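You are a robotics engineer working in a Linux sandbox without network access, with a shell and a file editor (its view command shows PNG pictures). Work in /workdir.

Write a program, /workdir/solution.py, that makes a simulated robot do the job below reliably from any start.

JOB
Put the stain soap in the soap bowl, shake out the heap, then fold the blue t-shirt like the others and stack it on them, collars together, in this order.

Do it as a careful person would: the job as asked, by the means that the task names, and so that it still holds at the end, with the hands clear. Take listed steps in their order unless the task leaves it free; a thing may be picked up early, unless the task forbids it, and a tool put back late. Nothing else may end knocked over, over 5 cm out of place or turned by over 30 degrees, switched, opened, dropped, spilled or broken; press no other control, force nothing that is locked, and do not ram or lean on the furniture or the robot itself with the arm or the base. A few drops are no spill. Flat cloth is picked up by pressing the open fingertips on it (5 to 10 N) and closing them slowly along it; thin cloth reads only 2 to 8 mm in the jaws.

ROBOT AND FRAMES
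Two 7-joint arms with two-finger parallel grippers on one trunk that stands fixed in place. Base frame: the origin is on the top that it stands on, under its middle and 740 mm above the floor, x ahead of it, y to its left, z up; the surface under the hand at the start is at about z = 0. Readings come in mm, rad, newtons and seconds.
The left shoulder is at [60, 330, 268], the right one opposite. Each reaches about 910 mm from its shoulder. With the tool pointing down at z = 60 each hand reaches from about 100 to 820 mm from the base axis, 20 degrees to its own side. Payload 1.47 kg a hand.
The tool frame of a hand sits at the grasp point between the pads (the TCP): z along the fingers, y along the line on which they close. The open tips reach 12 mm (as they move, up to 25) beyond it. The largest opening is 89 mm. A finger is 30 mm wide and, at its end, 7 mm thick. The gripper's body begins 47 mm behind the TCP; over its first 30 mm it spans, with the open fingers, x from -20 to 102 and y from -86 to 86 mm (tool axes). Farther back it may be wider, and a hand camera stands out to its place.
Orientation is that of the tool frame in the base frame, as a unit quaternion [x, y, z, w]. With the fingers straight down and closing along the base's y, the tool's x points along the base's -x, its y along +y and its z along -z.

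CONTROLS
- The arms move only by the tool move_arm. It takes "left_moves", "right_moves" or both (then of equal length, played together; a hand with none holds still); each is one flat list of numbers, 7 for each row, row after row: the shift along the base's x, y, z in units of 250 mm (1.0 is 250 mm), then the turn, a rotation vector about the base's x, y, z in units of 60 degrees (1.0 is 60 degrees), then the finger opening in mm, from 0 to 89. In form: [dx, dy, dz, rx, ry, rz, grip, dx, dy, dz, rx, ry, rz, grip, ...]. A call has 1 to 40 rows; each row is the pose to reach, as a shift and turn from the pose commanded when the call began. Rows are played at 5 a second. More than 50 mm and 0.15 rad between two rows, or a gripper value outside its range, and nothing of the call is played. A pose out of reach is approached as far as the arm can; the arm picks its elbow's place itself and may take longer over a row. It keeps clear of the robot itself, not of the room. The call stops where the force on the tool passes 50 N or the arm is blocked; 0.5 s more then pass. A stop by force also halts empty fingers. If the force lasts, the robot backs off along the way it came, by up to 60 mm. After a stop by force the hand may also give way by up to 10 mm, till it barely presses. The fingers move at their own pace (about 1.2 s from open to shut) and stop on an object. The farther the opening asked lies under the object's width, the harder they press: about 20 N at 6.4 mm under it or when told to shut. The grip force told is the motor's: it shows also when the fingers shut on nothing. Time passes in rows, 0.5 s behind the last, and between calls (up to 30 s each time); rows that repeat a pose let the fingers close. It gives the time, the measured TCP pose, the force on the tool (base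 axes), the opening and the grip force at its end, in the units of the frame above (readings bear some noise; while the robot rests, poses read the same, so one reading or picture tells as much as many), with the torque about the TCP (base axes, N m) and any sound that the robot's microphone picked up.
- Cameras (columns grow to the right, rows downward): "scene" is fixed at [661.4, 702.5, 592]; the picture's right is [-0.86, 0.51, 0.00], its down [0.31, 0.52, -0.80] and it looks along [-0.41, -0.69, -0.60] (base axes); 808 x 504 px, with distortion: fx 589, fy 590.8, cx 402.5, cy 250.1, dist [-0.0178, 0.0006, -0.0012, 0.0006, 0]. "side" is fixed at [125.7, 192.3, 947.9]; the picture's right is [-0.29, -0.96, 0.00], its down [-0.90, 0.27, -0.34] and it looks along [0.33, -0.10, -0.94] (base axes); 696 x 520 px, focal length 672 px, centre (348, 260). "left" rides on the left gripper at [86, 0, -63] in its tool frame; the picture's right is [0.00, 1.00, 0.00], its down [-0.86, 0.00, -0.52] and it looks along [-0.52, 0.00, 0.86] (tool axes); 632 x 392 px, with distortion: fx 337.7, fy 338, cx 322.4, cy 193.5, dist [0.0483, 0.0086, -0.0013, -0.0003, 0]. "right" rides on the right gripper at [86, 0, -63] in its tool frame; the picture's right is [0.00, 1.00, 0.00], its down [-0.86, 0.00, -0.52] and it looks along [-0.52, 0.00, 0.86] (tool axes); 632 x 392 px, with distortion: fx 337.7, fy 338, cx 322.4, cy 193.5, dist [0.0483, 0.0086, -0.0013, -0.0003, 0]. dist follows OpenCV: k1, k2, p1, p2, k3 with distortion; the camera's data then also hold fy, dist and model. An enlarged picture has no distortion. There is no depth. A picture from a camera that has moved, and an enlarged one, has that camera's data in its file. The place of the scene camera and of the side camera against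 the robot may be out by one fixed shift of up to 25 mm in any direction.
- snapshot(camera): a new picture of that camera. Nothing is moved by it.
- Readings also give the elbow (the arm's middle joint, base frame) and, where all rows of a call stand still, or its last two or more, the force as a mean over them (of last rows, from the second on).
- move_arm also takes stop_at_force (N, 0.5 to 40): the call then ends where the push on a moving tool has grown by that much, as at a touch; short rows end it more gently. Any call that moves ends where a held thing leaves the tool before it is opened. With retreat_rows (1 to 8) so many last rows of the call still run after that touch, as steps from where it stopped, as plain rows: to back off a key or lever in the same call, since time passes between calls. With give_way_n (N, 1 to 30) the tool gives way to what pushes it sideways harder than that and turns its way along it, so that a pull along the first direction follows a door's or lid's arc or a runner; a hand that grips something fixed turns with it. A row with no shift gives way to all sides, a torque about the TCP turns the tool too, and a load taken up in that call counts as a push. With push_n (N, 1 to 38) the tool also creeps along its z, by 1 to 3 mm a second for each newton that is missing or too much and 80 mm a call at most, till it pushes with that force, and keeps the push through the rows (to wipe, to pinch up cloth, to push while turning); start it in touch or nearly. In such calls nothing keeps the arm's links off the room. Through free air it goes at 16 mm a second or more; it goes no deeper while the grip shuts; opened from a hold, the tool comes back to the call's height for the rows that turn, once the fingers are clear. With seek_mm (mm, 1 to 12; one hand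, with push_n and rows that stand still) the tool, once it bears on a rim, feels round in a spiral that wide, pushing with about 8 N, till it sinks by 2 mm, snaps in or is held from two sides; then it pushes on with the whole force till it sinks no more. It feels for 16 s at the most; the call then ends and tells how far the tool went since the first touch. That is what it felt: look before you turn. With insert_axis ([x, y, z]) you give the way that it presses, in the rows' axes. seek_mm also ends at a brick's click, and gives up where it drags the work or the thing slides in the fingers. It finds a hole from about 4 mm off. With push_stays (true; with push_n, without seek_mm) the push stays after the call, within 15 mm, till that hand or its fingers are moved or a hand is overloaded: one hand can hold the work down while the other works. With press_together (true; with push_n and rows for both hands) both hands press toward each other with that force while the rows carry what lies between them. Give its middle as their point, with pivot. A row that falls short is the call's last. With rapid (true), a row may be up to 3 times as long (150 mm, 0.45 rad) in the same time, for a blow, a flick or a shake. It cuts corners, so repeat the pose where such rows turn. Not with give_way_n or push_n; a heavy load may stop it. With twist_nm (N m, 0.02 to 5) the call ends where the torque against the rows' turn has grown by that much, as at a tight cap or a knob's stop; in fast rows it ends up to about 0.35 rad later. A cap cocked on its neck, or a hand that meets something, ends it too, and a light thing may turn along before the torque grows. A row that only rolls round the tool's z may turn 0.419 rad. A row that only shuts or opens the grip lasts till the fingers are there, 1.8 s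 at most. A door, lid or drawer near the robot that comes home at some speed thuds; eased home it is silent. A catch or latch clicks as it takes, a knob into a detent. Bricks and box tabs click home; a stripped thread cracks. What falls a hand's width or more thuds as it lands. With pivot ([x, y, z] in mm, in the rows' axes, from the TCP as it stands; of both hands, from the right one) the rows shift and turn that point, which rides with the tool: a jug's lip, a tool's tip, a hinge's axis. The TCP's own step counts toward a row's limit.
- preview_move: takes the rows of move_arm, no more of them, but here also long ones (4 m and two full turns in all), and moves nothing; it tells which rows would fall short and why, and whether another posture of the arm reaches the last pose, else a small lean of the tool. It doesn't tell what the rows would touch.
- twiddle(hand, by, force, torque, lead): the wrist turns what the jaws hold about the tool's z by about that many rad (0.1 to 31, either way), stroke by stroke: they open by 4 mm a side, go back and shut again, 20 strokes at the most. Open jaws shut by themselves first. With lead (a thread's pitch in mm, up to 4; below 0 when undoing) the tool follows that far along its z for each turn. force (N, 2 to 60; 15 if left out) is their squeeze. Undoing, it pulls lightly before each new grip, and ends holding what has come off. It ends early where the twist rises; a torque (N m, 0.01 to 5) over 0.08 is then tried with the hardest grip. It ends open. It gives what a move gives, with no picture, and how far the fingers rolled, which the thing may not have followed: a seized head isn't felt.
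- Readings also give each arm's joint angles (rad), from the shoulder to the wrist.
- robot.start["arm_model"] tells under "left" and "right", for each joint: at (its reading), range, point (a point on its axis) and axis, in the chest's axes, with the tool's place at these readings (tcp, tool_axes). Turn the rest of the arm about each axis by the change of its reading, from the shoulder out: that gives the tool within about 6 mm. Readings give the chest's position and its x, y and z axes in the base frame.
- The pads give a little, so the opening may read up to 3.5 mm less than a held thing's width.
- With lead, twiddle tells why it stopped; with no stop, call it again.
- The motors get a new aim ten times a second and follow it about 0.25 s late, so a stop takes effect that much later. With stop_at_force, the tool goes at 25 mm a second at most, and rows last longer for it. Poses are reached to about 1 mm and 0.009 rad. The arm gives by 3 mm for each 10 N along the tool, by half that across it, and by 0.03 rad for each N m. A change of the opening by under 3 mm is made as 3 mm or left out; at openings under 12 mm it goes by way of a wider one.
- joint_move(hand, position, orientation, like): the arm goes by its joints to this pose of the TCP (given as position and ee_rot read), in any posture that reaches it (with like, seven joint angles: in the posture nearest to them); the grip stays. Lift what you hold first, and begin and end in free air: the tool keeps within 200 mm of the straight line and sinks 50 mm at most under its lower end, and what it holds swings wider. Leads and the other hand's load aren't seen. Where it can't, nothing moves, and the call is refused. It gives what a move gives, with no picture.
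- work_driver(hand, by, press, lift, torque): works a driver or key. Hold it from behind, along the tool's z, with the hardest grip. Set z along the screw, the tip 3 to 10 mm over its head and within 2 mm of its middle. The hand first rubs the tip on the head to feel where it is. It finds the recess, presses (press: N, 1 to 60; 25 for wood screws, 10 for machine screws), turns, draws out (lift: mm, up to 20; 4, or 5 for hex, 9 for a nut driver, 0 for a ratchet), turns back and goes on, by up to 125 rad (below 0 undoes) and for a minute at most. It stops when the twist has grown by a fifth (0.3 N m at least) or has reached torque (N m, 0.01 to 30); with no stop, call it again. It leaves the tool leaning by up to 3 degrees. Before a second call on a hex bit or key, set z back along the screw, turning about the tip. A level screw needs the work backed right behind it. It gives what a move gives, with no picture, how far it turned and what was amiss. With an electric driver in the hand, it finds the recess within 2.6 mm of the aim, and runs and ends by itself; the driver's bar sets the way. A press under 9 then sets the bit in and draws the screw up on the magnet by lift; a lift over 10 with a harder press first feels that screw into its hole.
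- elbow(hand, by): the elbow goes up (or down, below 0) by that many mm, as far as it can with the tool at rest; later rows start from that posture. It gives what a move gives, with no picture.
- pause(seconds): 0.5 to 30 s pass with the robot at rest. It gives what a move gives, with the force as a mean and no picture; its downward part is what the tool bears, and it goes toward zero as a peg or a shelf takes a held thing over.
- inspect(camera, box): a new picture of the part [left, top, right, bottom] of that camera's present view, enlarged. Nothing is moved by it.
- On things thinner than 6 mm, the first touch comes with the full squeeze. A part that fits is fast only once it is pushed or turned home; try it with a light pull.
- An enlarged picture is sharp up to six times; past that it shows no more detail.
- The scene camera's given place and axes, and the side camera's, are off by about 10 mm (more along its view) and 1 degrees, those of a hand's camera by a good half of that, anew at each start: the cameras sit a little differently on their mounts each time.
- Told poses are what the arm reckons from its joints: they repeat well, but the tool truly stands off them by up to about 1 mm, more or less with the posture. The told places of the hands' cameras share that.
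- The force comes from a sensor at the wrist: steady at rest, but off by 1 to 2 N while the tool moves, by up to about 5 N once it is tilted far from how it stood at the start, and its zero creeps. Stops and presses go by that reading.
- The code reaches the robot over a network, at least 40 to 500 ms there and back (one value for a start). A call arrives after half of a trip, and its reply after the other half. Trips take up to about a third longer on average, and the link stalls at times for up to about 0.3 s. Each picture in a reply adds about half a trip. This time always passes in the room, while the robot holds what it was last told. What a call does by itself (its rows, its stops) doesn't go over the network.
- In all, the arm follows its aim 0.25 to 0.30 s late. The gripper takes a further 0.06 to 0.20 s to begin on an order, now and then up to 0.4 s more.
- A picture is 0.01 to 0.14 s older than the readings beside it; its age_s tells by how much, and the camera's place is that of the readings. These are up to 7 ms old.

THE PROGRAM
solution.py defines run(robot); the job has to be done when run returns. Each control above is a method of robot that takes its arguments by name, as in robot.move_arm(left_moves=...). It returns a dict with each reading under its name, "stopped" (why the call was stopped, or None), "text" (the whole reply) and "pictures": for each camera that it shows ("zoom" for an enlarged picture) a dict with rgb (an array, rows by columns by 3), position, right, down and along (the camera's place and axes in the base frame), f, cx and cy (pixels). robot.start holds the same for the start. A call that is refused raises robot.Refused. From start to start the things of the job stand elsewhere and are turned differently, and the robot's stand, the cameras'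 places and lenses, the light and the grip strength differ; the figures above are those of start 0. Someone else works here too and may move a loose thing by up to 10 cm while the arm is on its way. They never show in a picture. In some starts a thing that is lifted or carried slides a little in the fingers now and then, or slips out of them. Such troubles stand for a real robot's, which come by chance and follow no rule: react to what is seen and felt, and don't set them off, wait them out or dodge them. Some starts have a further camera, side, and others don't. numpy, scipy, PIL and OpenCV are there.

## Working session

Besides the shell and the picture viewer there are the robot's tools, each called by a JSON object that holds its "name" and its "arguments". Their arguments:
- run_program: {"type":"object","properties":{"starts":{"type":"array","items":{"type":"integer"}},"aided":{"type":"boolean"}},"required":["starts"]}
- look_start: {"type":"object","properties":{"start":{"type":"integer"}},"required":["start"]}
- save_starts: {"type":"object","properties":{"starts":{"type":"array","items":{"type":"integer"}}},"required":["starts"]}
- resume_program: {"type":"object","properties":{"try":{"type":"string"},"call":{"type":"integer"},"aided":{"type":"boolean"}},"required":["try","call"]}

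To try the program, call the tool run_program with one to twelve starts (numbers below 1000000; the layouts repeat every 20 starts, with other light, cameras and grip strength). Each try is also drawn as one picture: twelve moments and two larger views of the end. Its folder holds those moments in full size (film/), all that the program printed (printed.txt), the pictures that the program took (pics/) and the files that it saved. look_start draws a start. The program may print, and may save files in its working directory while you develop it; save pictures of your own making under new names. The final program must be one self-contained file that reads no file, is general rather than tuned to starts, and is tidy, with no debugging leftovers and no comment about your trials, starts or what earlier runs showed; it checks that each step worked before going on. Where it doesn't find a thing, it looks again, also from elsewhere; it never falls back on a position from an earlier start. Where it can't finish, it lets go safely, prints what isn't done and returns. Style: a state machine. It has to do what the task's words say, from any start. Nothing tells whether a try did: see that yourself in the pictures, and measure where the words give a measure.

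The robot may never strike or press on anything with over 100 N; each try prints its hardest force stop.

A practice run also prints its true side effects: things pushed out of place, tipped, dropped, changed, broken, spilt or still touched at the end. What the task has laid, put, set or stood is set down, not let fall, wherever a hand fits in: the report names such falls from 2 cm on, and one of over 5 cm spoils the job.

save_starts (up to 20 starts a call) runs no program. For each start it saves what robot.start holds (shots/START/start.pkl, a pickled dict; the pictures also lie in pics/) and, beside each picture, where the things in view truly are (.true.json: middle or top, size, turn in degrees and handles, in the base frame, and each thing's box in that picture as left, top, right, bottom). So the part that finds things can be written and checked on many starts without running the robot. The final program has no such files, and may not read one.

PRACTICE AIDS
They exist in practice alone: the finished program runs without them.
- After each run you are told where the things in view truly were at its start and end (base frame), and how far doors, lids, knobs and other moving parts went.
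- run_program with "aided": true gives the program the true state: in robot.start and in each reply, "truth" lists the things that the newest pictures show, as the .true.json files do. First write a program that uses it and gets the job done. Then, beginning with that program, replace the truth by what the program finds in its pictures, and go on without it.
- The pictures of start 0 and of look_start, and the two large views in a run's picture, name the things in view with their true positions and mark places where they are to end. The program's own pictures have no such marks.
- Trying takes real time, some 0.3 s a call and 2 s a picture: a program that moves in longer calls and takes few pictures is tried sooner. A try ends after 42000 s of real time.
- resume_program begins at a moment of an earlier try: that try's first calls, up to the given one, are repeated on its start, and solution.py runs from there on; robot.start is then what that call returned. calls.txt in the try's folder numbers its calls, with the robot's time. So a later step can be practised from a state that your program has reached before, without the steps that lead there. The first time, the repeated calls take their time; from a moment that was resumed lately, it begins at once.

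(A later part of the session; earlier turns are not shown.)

{"name": "run_program", "arguments": {"starts": [40,41,42,43,44,45,46,47,48,49], "aided": true}}

```text
start 40: the program ran to its end; ended at 110 s after 52 calls; force stops 0; side effects: none; picture: runs/009_start40/film.png
truly, at the start (base frame, mm): stain soap middle [476.0, -74.0, 13.0], turned 106.0 degrees; bowl top [259.0, 418.0, 5.0], turned 177.0 degrees; blue painting t-shirt middle [502.0, 127.0, 35.0], its own corners (two of the hem, then the upper outer ends) [[578.0, 155.0, 2.0], [516.0, 108.0, 1.0], [447.0, 211.0, 1.0], [587.0, 85.0, 3.0]], the middle of its top edge [397.0, 137.0, 2.0], 17% lying open; soap bowl middle [259.0, 418.0, 18.0], turned 177.0 degrees; folded red t-shirt middle [483.0, -268.0, 31.0], turned 79.0 degrees; folded yellow t-shirt middle [477.0, -255.0, 10.0], turned 78.0 degrees; small canvas middle [380.0, 770.0, 129.0], turned -3.0 degrees
truly, at the end (base frame, mm): stain soap middle [262.0, 418.0, 18.0], turned 105.0 degrees; bowl top [259.0, 418.0, 5.0], turned 177.0 degrees; blue painting t-shirt middle [502.0, 127.0, 35.0], its own corners (two of the hem, then the upper outer ends) [[578.0, 155.0, 2.0], [516.0, 108.0, 1.0], [447.0, 211.0, 1.0], [587.0, 85.0, 3.0]], the middle of its top edge [397.0, 137.0, 2.0], 17% lying open; soap bowl middle [259.0, 418.0, 18.0], turned 177.0 degrees; folded red t-shirt middle [483.0, -268.0, 31.0], turned 79.0 degrees; folded yellow t-shirt middle [477.0, -255.0, 10.0], turned 78.0 degrees
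Not done: the blue shirt is not neatly on the pile

start 41: the program ran to its end; ended at 107 s after 50 calls; force stops 0; side effects: none; picture: runs/009_start41/film.png
truly, at the start (base frame, mm): stain soap middle [472.0, 70.0, 13.0], turned -159.0 degrees; bowl top [180.0, 511.0, 5.0], turned 169.0 degrees; blue painting t-shirt middle [523.0, 277.0, 35.0], its own corners (two of the hem, then the upper outer ends) [[601.0, 297.0, 2.0], [534.0, 257.0, 1.0], [478.0, 367.0, 1.0], [602.0, 226.0, 3.0]], the middle of its top edge [419.0, 300.0, 2.0], 17% lying open; soap bowl middle [180.0, 511.0, 18.0], turned 169.0 degrees; folded red t-shirt middle [523.0, -167.0, 31.0], turned 88.0 degrees; small canvas middle [380.0, 870.0, 129.0], turned -3.0 degrees; folded yellow t-shirt middle [517.0, -161.0, 10.0], turned 87.0 degrees
truly, at the end (base frame, mm): stain soap middle [181.0, 510.0, 18.0], turned 67.0 degrees; bowl top [180.0, 511.0, 5.0], turned 169.0 degrees; blue painting t-shirt middle [523.0, 277.0, 35.0], its own corners (two of the hem, then the upper outer ends) [[601.0, 297.0, 2.0], [534.0, 257.0, 1.0], [478.0, 367.0, 1.0], [602.0, 226.0, 3.0]], the middle of its top edge [419.0, 300.0, 2.0], 17% lying open; soap bowl middle [180.0, 511.0, 18.0], turned 169.0 degrees
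Not done: the blue shirt is not neatly on the pile

start 42: the program ran to its end; ended at 110 s after 50 calls; force stops 0; side effects: none; picture: runs/009_start42/film.png
truly, at the start (base frame, mm): stain soap middle [559.0, 149.0, 13.0], turned -105.0 degrees; bowl top [119.0, -149.0, 5.0], turned -53.0 degrees; blue painting t-shirt middle [422.0, 212.0, 35.0], its own corners (two of the hem, then the upper outer ends) [[412.0, 292.0, 2.0], [443.0, 221.0, 1.0], [327.0, 179.0, 1.0], [483.0, 285.0, 3.0]], the middle of its top edge [386.0, 112.0, 2.0], 17% lying open; soap bowl middle [119.0, -149.0, 18.0], turned -53.0 degrees
truly, at the end (base frame, mm): stain soap middle [120.0, -148.0, 18.0], turned -149.0 degrees; bowl top [119.0, -149.0, 5.0], turned -53.0 degrees; blue painting t-shirt middle [422.0, 212.0, 35.0], its own corners (two of the hem, then the upper outer ends) [[412.0, 292.0, 2.0], [443.0, 221.0, 1.0], [327.0, 179.0, 1.0], [483.0, 285.0, 3.0]], the middle of its top edge [386.0, 112.0, 2.0], 17% lying open
Not done: the blue shirt is not neatly on the pile

start 43: the program ran to its end; ended at 116 s after 50 calls; force stops 0; side effects: none; picture: runs/009_start43/film.png
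truly, at the start (base frame, mm): stain soap middle [445.0, -253.0, 13.0], turned -134.0 degrees; bowl top [241.0, 172.0, 5.0], turned 150.0 degrees; blue painting t-shirt middle [516.0, -133.0, 35.0], its own corners (two of the hem, then the upper outer ends) [[597.0, -136.0, 2.0], [521.0, -155.0, 1.0], [499.0, -34.0, 1.0], [578.0, -205.0, 3.0]], the middle of its top edge [423.0, -81.0, 2.0], 17% lying open; soap bowl middle [241.0, 172.0, 18.0], turned 150.0 degrees; folded red t-shirt middle [520.0, -513.0, 31.0], turned 97.0 degrees; folded yellow t-shirt middle [510.0, -514.0, 10.0], turned 96.0 degrees
truly, at the end (base frame, mm): stain soap middle [243.0, 177.0, 18.0], turned -135.0 degrees; bowl top [241.0, 172.0, 5.0], turned 150.0 degrees; blue painting t-shirt middle [516.0, -133.0, 35.0], its own corners (two of the hem, then the upper outer ends) [[597.0, -136.0, 2.0], [521.0, -155.0, 1.0], [499.0, -34.0, 1.0], [578.0, -205.0, 3.0]], the middle of its top edge [423.0, -81.0, 2.0], 17% lying open; small canvas middle [380.0, 570.0, 129.0], turned -3.0 degrees; folded red t-shirt middle [520.0, -513.0, 31.0], turned 97.0 degrees
Not done: the blue shirt is not neatly on the pile

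start 44: the program ran to its end; ended at 113 s after 53 calls; force stops 0; side effects: none; picture: runs/009_start44/film.png
truly, at the start (base frame, mm): stain soap middle [448.0, -125.0, 13.0], turned -19.0 degrees; bowl top [211.0, 319.0, 5.0], turned 155.0 degrees; blue painting t-shirt middle [582.0, 86.0, 35.0], its own corners (two of the hem, then the upper outer ends) [[662.0, 79.0, 2.0], [586.0, 63.0, 1.0], [569.0, 185.0, 1.0], [640.0, 11.0, 3.0]], the middle of its top edge [491.0, 141.0, 2.0], 17% lying open; folded red t-shirt middle [478.0, -323.0, 31.0], turned 72.0 degrees; folded yellow t-shirt middle [474.0, -315.0, 10.0], turned 71.0 degrees; soap bowl middle [211.0, 319.0, 18.0], turned 155.0 degrees
truly, at the end (base frame, mm): stain soap middle [213.0, 317.0, 18.0], turned -20.0 degrees; bowl top [211.0, 319.0, 5.0], turned 155.0 degrees; blue painting t-shirt middle [582.0, 86.0, 35.0], its own corners (two of the hem, then the upper outer ends) [[662.0, 79.0, 2.0], [586.0, 63.0, 1.0], [569.0, 185.0, 1.0], [640.0, 11.0, 3.0]], the middle of its top edge [491.0, 141.0, 2.0], 17% lying open; small canvas middle [380.0, 670.0, 129.0], turned -3.0 degrees; folded red t-shirt middle [478.0, -323.0, 31.0], turned 72.0 degrees; soap bowl middle [211.0, 319.0, 18.0], turned 155.0 degrees; folded yellow t-shirt middle [474.0, -315.0, 10.0], turned 71.0 degrees
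Not done: the blue shirt is not neatly on the pile

start 45: the program ran to its end; ended at 109 s after 50 calls; force stops 0; side effects: none; picture: runs/009_start45/film.png
truly, at the start (base frame, mm): stain soap middle [449.0, -253.0, 13.0], turned 117.0 degrees; bowl top [249.0, 212.0, 5.0], turned -178.0 degrees; blue painting t-shirt middle [508.0, -43.0, 35.0], its own corners (two of the hem, then the upper outer ends) [[586.0, -60.0, 2.0], [509.0, -66.0, 1.0], [507.0, 57.0, 1.0], [555.0, -125.0, 3.0]], the middle of its top edge [425.0, 24.0, 2.0], 17% lying open; soap bowl middle [249.0, 212.0, 18.0], turned -178.0 degrees
truly, at the end (base frame, mm): stain soap middle [249.0, 215.0, 18.0], turned 117.0 degrees; bowl top [249.0, 212.0, 5.0], turned -178.0 degrees; blue painting t-shirt middle [508.0, -43.0, 35.0], its own corners (two of the hem, then the upper outer ends) [[586.0, -60.0, 2.0], [509.0, -66.0, 1.0], [507.0, 57.0, 1.0], [555.0, -125.0, 3.0]], the middle of its top edge [425.0, 24.0, 2.0], 17% lying open; small canvas middle [380.0, 570.0, 129.0], turned -3.0 degrees; folded red t-shirt middle [491.0, -531.0, 31.0], turned 114.0 degrees; soap bowl middle [249.0, 212.0, 18.0], turned -178.0 degrees; folded yellow t-shirt middle [483.0, -530.0, 10.0], turned 112.0 degrees
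Not done: the blue shirt is not neatly on the pile

start 46: the program ran to its end; ended at 116 s after 50 calls; force stops 0; side effects: none; picture: runs/009_start46/film.png
truly, at the start (base frame, mm): stain soap middle [440.0, -188.0, 13.0], turned 51.0 degrees; bowl top [228.0, 275.0, 5.0], turned 160.0 degrees; blue painting t-shirt middle [574.0, 91.0, 35.0], its own corners (two of the hem, then the upper outer ends) [[655.0, 96.0, 2.0], [582.0, 69.0, 1.0], [546.0, 187.0, 1.0], [643.0, 25.0, 3.0]], the middle of its top edge [476.0, 131.0, 2.0], 17% lying open; folded red t-shirt middle [479.0, -396.0, 31.0], turned 79.0 degrees; soap bowl middle [228.0, 275.0, 18.0], turned 160.0 degrees; folded yellow t-shirt middle [474.0, -383.0, 10.0], turned 78.0 degrees
truly, at the end (base frame, mm): stain soap middle [231.0, 278.0, 18.0], turned 50.0 degrees; bowl top [228.0, 275.0, 5.0], turned 160.0 degrees; blue painting t-shirt middle [574.0, 91.0, 35.0], its own corners (two of the hem, then the upper outer ends) [[655.0, 96.0, 2.0], [582.0, 69.0, 1.0], [546.0, 187.0, 1.0], [643.0, 25.0, 3.0]], the middle of its top edge [476.0, 131.0, 2.0], 17% lying open; small canvas middle [380.0, 670.0, 129.0], turned -3.0 degrees; folded red t-shirt middle [479.0, -396.0, 31.0], turned 79.0 degrees; soap bowl middle [228.0, 275.0, 18.0], turned 160.0 degrees; folded yellow t-shirt middle [474.0, -383.0, 10.0], turned 78.0 degrees
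Not done: the blue shirt is not neatly on the pile

start 47: the program ran to its end; ended at 160 s after 78 calls; force stops 0; side effects: none; picture: runs/009_start47/film.png
truly, at the start (base frame, mm): stain soap middle [443.0, -216.0, 13.0], turned 117.0 degrees; bowl top [218.0, 321.0, 5.0], turned -169.0 degrees; blue painting t-shirt middle [453.0, -10.0, 35.0], its own corners (two of the hem, then the upper outer ends) [[531.0, -29.0, 2.0], [453.0, -33.0, 1.0], [454.0, 90.0, 1.0], [499.0, -92.0, 3.0]], the middle of its top edge [371.0, 59.0, 2.0], 17% lying open; folded red t-shirt middle [429.0, -473.0, 31.0], turned 111.0 degrees; soap bowl middle [218.0, 321.0, 18.0], turned -169.0 degrees; folded yellow t-shirt middle [420.0, -474.0, 10.0], turned 109.0 degrees
truly, at the end (base frame, mm): stain soap middle [218.0, 322.0, 18.0], turned 151.0 degrees; bowl top [218.0, 321.0, 5.0], turned -169.0 degrees; blue painting t-shirt middle [453.0, -10.0, 35.0], its own corners (two of the hem, then the upper outer ends) [[531.0, -29.0, 2.0], [453.0, -33.0, 1.0], [454.0, 90.0, 1.0], [499.0, -92.0, 3.0]], the middle of its top edge [371.0, 59.0, 2.0], 17% lying open; small canvas middle [330.0, 620.0, 129.0], turned -3.0 degrees; folded red t-shirt middle [429.0, -473.0, 31.0], turned 111.0 degrees; folded yellow t-shirt middle [420.0, -474.0, 10.0], turned 109.0 degrees; soap bowl middle [218.0, 321.0, 18.0], turned -169.0 degrees
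Trouble in carrying the soap: stopped in row 6 (right hand): the held thing left the tool; the commanded pose is now the measured one
Not done: the blue shirt is not neatly on the pile

start 48: the program ran to its end; ended at 99 s after 50 calls; force stops 0; side effects: none; picture: runs/009_start48/film.png
truly, at the start (base frame, mm): stain soap middle [459.0, -254.0, 13.0], turned -157.0 degrees; bowl top [259.0, 236.0, 5.0], turned 166.0 degrees; blue painting t-shirt middle [543.0, -20.0, 35.0], its own corners (two of the hem, then the upper outer ends) [[619.0, -50.0, 2.0], [541.0, -43.0, 1.0], [559.0, 79.0, 1.0], [578.0, -108.0, 3.0]], the middle of its top edge [472.0, 59.0, 2.0], 17% lying open; soap bowl middle [259.0, 236.0, 18.0], turned 166.0 degrees; folded red t-shirt middle [479.0, -518.0, 31.0], turned 78.0 degrees; folded yellow t-shirt middle [474.0, -506.0, 10.0], turned 76.0 degrees
truly, at the end (base frame, mm): stain soap middle [261.0, 237.0, 18.0], turned -156.0 degrees; bowl top [259.0, 236.0, 5.0], turned 166.0 degrees; blue painting t-shirt middle [543.0, -20.0, 35.0], its own corners (two of the hem, then the upper outer ends) [[619.0, -50.0, 2.0], [541.0, -43.0, 1.0], [559.0, 79.0, 1.0], [578.0, -108.0, 3.0]], the middle of its top edge [472.0, 59.0, 2.0], 17% lying open; small canvas middle [380.0, 570.0, 129.0], turned -3.0 degrees; folded red t-shirt middle [479.0, -518.0, 31.0], turned 78.0 degrees; soap bowl middle [259.0, 236.0, 18.0], turned 166.0 degrees; folded yellow t-shirt middle [474.0, -506.0, 10.0], turned 76.0 degrees
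Not done: the blue shirt is not neatly on the pile

start 49: the program ran to its end; ended at 105 s after 50 calls; force stops 0; side effects: none; picture: runs/009_start49/film.png
truly, at the start (base frame, mm): stain soap middle [472.0, -263.0, 13.0], turned 5.0 degrees; bowl top [210.0, 205.0, 5.0], turned -166.0 degrees; blue painting t-shirt middle [544.0, -21.0, 35.0], its own corners (two of the hem, then the upper outer ends) [[623.0, -37.0, 2.0], [545.0, -44.0, 1.0], [542.0, 79.0, 1.0], [593.0, -102.0, 3.0]], the middle of its top edge [460.0, 45.0, 2.0], 17% lying open; soap bowl middle [210.0, 205.0, 18.0], turned -166.0 degrees; folded red t-shirt middle [479.0, -444.0, 31.0], turned 72.0 degrees; folded yellow t-shirt middle [474.0, -437.0, 10.0], turned 71.0 degrees
truly, at the end (base frame, mm): stain soap middle [213.0, 206.0, 18.0], turned 6.0 degrees; bowl top [210.0, 205.0, 5.0], turned -166.0 degrees; blue painting t-shirt middle [544.0, -21.0, 35.0], its own corners (two of the hem, then the upper outer ends) [[623.0, -37.0, 2.0], [545.0, -44.0, 1.0], [542.0, 79.0, 1.0], [593.0, -102.0, 3.0]], the middle of its top edge [460.0, 45.0, 2.0], 17% lying open; small canvas middle [380.0, 570.0, 129.0], turned -3.0 degrees; folded red t-shirt middle [479.0, -444.0, 31.0], turned 72.0 degrees; folded yellow t-shirt middle [474.0, -437.0, 10.0], turned 71.0 degrees; soap bowl middle [210.0, 205.0, 18.0], turned -166.0 degrees
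Not done: the blue shirt is not neatly on the pile
```

{"name": "run_program", "arguments": {"starts": [50,51,52,53,54,55,56,57,58,279], "aided": true}}

```text
start 50: the program ran to its end; ended at 105 s after 50 calls; force stops 0; side effects: none; picture: runs/010_start50/film.png
truly, at the start (base frame, mm): stain soap middle [500.0, -140.0, 13.0], turned 157.0 degrees; bowl top [217.0, 288.0, 5.0], turned -156.0 degrees; blue painting t-shirt middle [549.0, 61.0, 35.0], its own corners (two of the hem, then the upper outer ends) [[628.0, 41.0, 2.0], [549.0, 38.0, 1.0], [553.0, 162.0, 1.0], [594.0, -22.0, 3.0]], the middle of its top edge [469.0, 131.0, 2.0], 17% lying open; folded red t-shirt middle [486.0, -386.0, 31.0], turned 98.0 degrees; folded yellow t-shirt middle [476.0, -389.0, 10.0], turned 96.0 degrees; soap bowl middle [217.0, 288.0, 18.0], turned -156.0 degrees
truly, at the end (base frame, mm): stain soap middle [219.0, 287.0, 18.0], turned 157.0 degrees; bowl top [217.0, 288.0, 5.0], turned -156.0 degrees; blue painting t-shirt middle [549.0, 61.0, 35.0], its own corners (two of the hem, then the upper outer ends) [[628.0, 41.0, 2.0], [549.0, 38.0, 1.0], [553.0, 162.0, 1.0], [594.0, -22.0, 3.0]], the middle of its top edge [469.0, 131.0, 2.0], 17% lying open; small canvas middle [380.0, 670.0, 129.0], turned -3.0 degrees; folded red t-shirt middle [486.0, -386.0, 31.0], turned 98.0 degrees; soap bowl middle [217.0, 288.0, 18.0], turned -156.0 degrees; folded yellow t-shirt middle [476.0, -389.0, 10.0], turned 96.0 degrees
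Not done: the blue shirt is not neatly on the pile

start 51: the program ran to its end; ended at 119 s after 50 calls; force stops 0; side effects: none; picture: runs/010_start51/film.png
truly, at the start (base frame, mm): stain soap middle [499.0, -306.0, 13.0], turned -162.0 degrees; bowl top [263.0, 270.0, 5.0], turned -171.0 degrees; blue painting t-shirt middle [486.0, -85.0, 35.0], its own corners (two of the hem, then the upper outer ends) [[561.0, -114.0, 2.0], [483.0, -108.0, 1.0], [500.0, 14.0, 1.0], [521.0, -173.0, 3.0]], the middle of its top edge [414.0, -7.0, 2.0], 18% lying open; soap bowl middle [263.0, 270.0, 18.0], turned -171.0 degrees
truly, at the end (base frame, mm): stain soap middle [266.0, 270.0, 18.0], turned -161.0 degrees; bowl top [263.0, 270.0, 5.0], turned -171.0 degrees; blue painting t-shirt middle [486.0, -85.0, 35.0], its own corners (two of the hem, then the upper outer ends) [[561.0, -114.0, 2.0], [483.0, -108.0, 1.0], [500.0, 14.0, 1.0], [521.0, -173.0, 3.0]], the middle of its top edge [414.0, -7.0, 2.0], 18% lying open; small canvas middle [380.0, 570.0, 129.0], turned -3.0 degrees; soap bowl middle [263.0, 270.0, 18.0], turned -171.0 degrees; folded red t-shirt middle [513.0, -504.0, 31.0], turned 102.0 degrees; folded yellow t-shirt middle [503.0, -508.0, 10.0], turned 101.0 degrees
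Not done: the blue shirt is not neatly on the pile

start 52: the program ran to its end; ended at 111 s after 50 calls; force stops 0; side effects: none; picture: runs/010_start52/film.png
truly, at the start (base frame, mm): stain soap middle [586.0, 172.0, 13.0], turned -96.0 degrees; bowl top [125.0, -153.0, 5.0], turned -119.0 degrees; blue painting t-shirt middle [410.0, 200.0, 35.0], its own corners (two of the hem, then the upper outer ends) [[419.0, 280.0, 2.0], [433.0, 202.0, 1.0], [310.0, 190.0, 1.0], [486.0, 255.0, 3.0]], the middle of its top edge [351.0, 111.0, 2.0], 17% lying open
truly, at the end (base frame, mm): stain soap middle [128.0, -154.0, 18.0], turned 174.0 degrees; bowl top [125.0, -153.0, 5.0], turned -119.0 degrees; blue painting t-shirt middle [410.0, 200.0, 35.0], its own corners (two of the hem, then the upper outer ends) [[419.0, 280.0, 2.0], [433.0, 202.0, 1.0], [310.0, 190.0, 1.0], [486.0, 255.0, 3.0]], the middle of its top edge [351.0, 111.0, 2.0], 17% lying open
Not done: the blue shirt is not neatly on the pile

start 53: the program ran to its end; ended at 125 s after 50 calls; force stops 0; side effects: none; picture: runs/010_start53/film.png
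truly, at the start (base frame, mm): stain soap middle [479.0, -313.0, 13.0], turned 31.0 degrees; bowl top [200.0, 226.0, 5.0], turned 170.0 degrees; blue painting t-shirt middle [492.0, -61.0, 35.0], its own corners (two of the hem, then the upper outer ends) [[571.0, -44.0, 2.0], [503.0, -82.0, 1.0], [450.0, 29.0, 1.0], [570.0, -115.0, 3.0]], the middle of its top edge [389.0, -36.0, 2.0], 17% lying open; soap bowl middle [200.0, 226.0, 18.0], turned 170.0 degrees
truly, at the end (base frame, mm): stain soap middle [203.0, 227.0, 18.0], turned 31.0 degrees; bowl top [200.0, 226.0, 5.0], turned 170.0 degrees; blue painting t-shirt middle [492.0, -61.0, 35.0], its own corners (two of the hem, then the upper outer ends) [[571.0, -44.0, 2.0], [503.0, -82.0, 1.0], [450.0, 29.0, 1.0], [570.0, -115.0, 3.0]], the middle of its top edge [389.0, -36.0, 2.0], 17% lying open; small canvas middle [380.0, 570.0, 129.0], turned -3.0 degrees; folded red t-shirt middle [476.0, -527.0, 31.0], turned 85.0 degrees; folded yellow t-shirt middle [470.0, -518.0, 10.0], turned 83.0 degrees; soap bowl middle [200.0, 226.0, 18.0], turned 170.0 degrees
Not done: the blue shirt is not neatly on the pile

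start 54: the program ran to its end; ended at 119 s after 63 calls; force stops 0; side effects: none; picture: runs/010_start54/film.png
truly, at the start (base frame, mm): stain soap middle [407.0, -235.0, 13.0], turned -127.0 degrees; bowl top [195.0, 224.0, 5.0], turned -163.0 degrees; blue painting t-shirt middle [443.0, 1.0, 35.0], its own corners (two of the hem, then the upper outer ends) [[521.0, -20.0, 2.0], [443.0, -23.0, 1.0], [448.0, 101.0, 1.0], [487.0, -83.0, 3.0]], the middle of its top edge [364.0, 71.0, 2.0], 17% lying open; soap bowl middle [195.0, 224.0, 18.0], turned -163.0 degrees
truly, at the end (base frame, mm): stain soap middle [199.0, 224.0, 18.0], turned -173.0 degrees; bowl top [195.0, 224.0, 5.0], turned -163.0 degrees; blue painting t-shirt middle [443.0, 1.0, 35.0], its own corners (two of the hem, then the upper outer ends) [[521.0, -20.0, 2.0], [443.0, -23.0, 1.0], [448.0, 101.0, 1.0], [487.0, -83.0, 3.0]], the middle of its top edge [364.0, 71.0, 2.0], 17% lying open; small canvas middle [330.0, 620.0, 129.0], turned -3.0 degrees; folded red t-shirt middle [439.0, -479.0, 31.0], turned 80.0 degrees; folded yellow t-shirt middle [433.0, -466.0, 10.0], turned 78.0 degrees; soap bowl middle [195.0, 224.0, 18.0], turned -163.0 degrees
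Not done: the blue shirt is not neatly on the pile

start 55: the program ran to its end; ended at 105 s after 51 calls; force stops 0; side effects: none; picture: runs/010_start55/film.png
truly, at the start (base frame, mm): stain soap middle [501.0, -285.0, 13.0], turned -142.0 degrees; bowl top [159.0, 183.0, 5.0], turned 176.0 degrees; blue painting t-shirt middle [523.0, -45.0, 35.0], its own corners (two of the hem, then the upper outer ends) [[602.0, -30.0, 2.0], [533.0, -66.0, 1.0], [483.0, 46.0, 1.0], [599.0, -101.0, 3.0]], the middle of its top edge [421.0, -17.0, 2.0], 17% lying open; soap bowl middle [159.0, 183.0, 18.0], turned 176.0 degrees
truly, at the end (base frame, mm): stain soap middle [164.0, 179.0, 18.0], turned 173.0 degrees; bowl top [159.0, 183.0, 5.0], turned 176.0 degrees; blue painting t-shirt middle [523.0, -45.0, 35.0], its own corners (two of the hem, then the upper outer ends) [[602.0, -30.0, 2.0], [533.0, -66.0, 1.0], [483.0, 46.0, 1.0], [599.0, -101.0, 3.0]], the middle of its top edge [421.0, -17.0, 2.0], 17% lying open; small canvas middle [380.0, 570.0, 129.0], turned -3.0 degrees; folded red t-shirt middle [509.0, -480.0, 31.0], turned 106.0 degrees; folded yellow t-shirt middle [500.0, -484.0, 10.0], turned 104.0 degrees
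Trouble in carrying the soap: a move fell short
Trouble in letting go: a move fell short
Not done: the blue shirt is not neatly on the pile

start 56: the program ran to its end; ended at 104 s after 50 calls; force stops 0; side effects: none; picture: runs/010_start56/film.png
truly, at the start (base frame, mm): stain soap middle [450.0, 75.0, 13.0], turned -128.0 degrees; bowl top [236.0, 541.0, 5.0], turned -158.0 degrees; blue painting t-shirt middle [570.0, 269.0, 35.0], its own corners (two of the hem, then the upper outer ends) [[650.0, 278.0, 2.0], [578.0, 248.0, 1.0], [538.0, 364.0, 1.0], [642.0, 208.0, 3.0]], the middle of its top edge [470.0, 306.0, 2.0], 17% lying open; soap bowl middle [236.0, 541.0, 18.0], turned -158.0 degrees; small canvas middle [380.0, 870.0, 129.0], turned -3.0 degrees; folded red t-shirt middle [509.0, -200.0, 31.0], turned 70.0 degrees; folded yellow t-shirt middle [504.0, -193.0, 10.0], turned 69.0 degrees
truly, at the end (base frame, mm): stain soap middle [240.0, 542.0, 18.0], turned -128.0 degrees; bowl top [236.0, 541.0, 5.0], turned -158.0 degrees; blue painting t-shirt middle [570.0, 269.0, 35.0], its own corners (two of the hem, then the upper outer ends) [[650.0, 278.0, 2.0], [578.0, 248.0, 1.0], [538.0, 364.0, 1.0], [642.0, 208.0, 3.0]], the middle of its top edge [470.0, 306.0, 2.0], 17% lying open; soap bowl middle [236.0, 541.0, 18.0], turned -158.0 degrees
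Not done: the blue shirt is not neatly on the pile

start 57: the program ran to its end; ended at 139 s after 66 calls; force stops 0; side effects: none; picture: runs/010_start57/film.png
truly, at the start (base frame, mm): stain soap middle [487.0, -161.0, 13.0], turned -64.0 degrees; bowl top [224.0, 367.0, 5.0], turned 163.0 degrees; blue painting t-shirt middle [485.0, 18.0, 35.0], its own corners (two of the hem, then the upper outer ends) [[561.0, -9.0, 2.0], [483.0, -5.0, 1.0], [497.0, 117.0, 1.0], [522.0, -69.0, 3.0]], the middle of its top edge [411.0, 94.0, 2.0], 17% lying open; folded red t-shirt middle [511.0, -369.0, 31.0], turned 75.0 degrees; folded yellow t-shirt middle [506.0, -359.0, 10.0], turned 74.0 degrees; soap bowl middle [224.0, 367.0, 18.0], turned 163.0 degrees
truly, at the end (base frame, mm): stain soap middle [226.0, 366.0, 18.0], turned -63.0 degrees; bowl top [224.0, 367.0, 5.0], turned 163.0 degrees; blue painting t-shirt middle [485.0, 18.0, 35.0], its own corners (two of the hem, then the upper outer ends) [[561.0, -9.0, 2.0], [483.0, -5.0, 1.0], [497.0, 117.0, 1.0], [522.0, -69.0, 3.0]], the middle of its top edge [411.0, 94.0, 2.0], 17% lying open; small canvas middle [380.0, 670.0, 129.0], turned -3.0 degrees; soap bowl middle [224.0, 367.0, 18.0], turned 163.0 degrees; folded red t-shirt middle [511.0, -369.0, 31.0], turned 75.0 degrees; folded yellow t-shirt middle [506.0, -359.0, 10.0], turned 74.0 degrees
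Trouble in carrying the soap: stopped in row 11 (right hand): the held thing left the tool; the commanded pose is now the measured one
Not done: the blue shirt is not neatly on the pile

start 58: the program ran to its end; ended at 97 s after 50 calls; force stops 0; side effects: none; picture: runs/010_start58/film.png
truly, at the start (base frame, mm): stain soap middle [431.0, 25.0, 13.0], turned 123.0 degrees; bowl top [207.0, 482.0, 5.0], turned 173.0 degrees; blue painting t-shirt middle [464.0, 207.0, 35.0], its own corners (two of the hem, then the upper outer ends) [[542.0, 226.0, 2.0], [474.0, 186.0, 1.0], [419.0, 297.0, 1.0], [542.0, 154.0, 3.0]], the middle of its top edge [360.0, 230.0, 2.0], 17% lying open; soap bowl middle [207.0, 482.0, 18.0], turned 173.0 degrees; small canvas middle [330.0, 820.0, 129.0], turned -3.0 degrees; folded red t-shirt middle [448.0, -241.0, 31.0], turned 119.0 degrees; folded yellow t-shirt middle [440.0, -241.0, 10.0], turned 118.0 degrees; palette middle [670.0, 820.0, 123.0], turned 5.0 degrees
truly, at the end (base frame, mm): stain soap middle [209.0, 483.0, 18.0], turned 78.0 degrees; bowl top [207.0, 482.0, 5.0], turned 173.0 degrees; blue painting t-shirt middle [464.0, 207.0, 35.0], its own corners (two of the hem, then the upper outer ends) [[542.0, 226.0, 2.0], [474.0, 186.0, 1.0], [419.0, 297.0, 1.0], [542.0, 154.0, 3.0]], the middle of its top edge [360.0, 230.0, 2.0], 17% lying open; folded red t-shirt middle [448.0, -241.0, 31.0], turned 119.0 degrees; soap bowl middle [207.0, 482.0, 18.0], turned 173.0 degrees; folded yellow t-shirt middle [440.0, -241.0, 10.0], turned 118.0 degrees
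Not done: the blue shirt is not neatly on the pile

start 279: the program ran to its end; ended at 109 s after 50 calls; force stops 0; side effects: none; picture: runs/010_start279/film.png
truly, at the start (base frame, mm): stain soap middle [493.0, -156.0, 13.0], turned 89.0 degrees; bowl top [220.0, 365.0, 5.0], turned -169.0 degrees; blue painting t-shirt middle [496.0, 17.0, 35.0], its own corners (two of the hem, then the upper outer ends) [[576.0, 25.0, 2.0], [504.0, -4.0, 1.0], [465.0, 113.0, 1.0], [566.0, -46.0, 3.0]], the middle of its top edge [397.0, 56.0, 2.0], 17% lying open; soap bowl middle [220.0, 365.0, 18.0], turned -169.0 degrees; folded red t-shirt middle [509.0, -409.0, 31.0], turned 77.0 degrees; folded yellow t-shirt middle [503.0, -397.0, 10.0], turned 76.0 degrees
truly, at the end (base frame, mm): stain soap middle [224.0, 363.0, 18.0], turned 135.0 degrees; bowl top [220.0, 365.0, 5.0], turned -169.0 degrees; blue painting t-shirt middle [496.0, 17.0, 35.0], its own corners (two of the hem, then the upper outer ends) [[576.0, 25.0, 2.0], [504.0, -4.0, 1.0], [465.0, 113.0, 1.0], [566.0, -46.0, 3.0]], the middle of its top edge [397.0, 56.0, 2.0], 17% lying open; small canvas middle [380.0, 670.0, 129.0], turned -3.0 degrees; soap bowl middle [220.0, 365.0, 18.0], turned -169.0 degrees; folded red t-shirt middle [509.0, -409.0, 31.0], turned 77.0 degrees; folded yellow t-shirt middle [503.0, -397.0, 10.0], turned 76.0 degrees
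Not done: the blue shirt is not neatly on the pile
```

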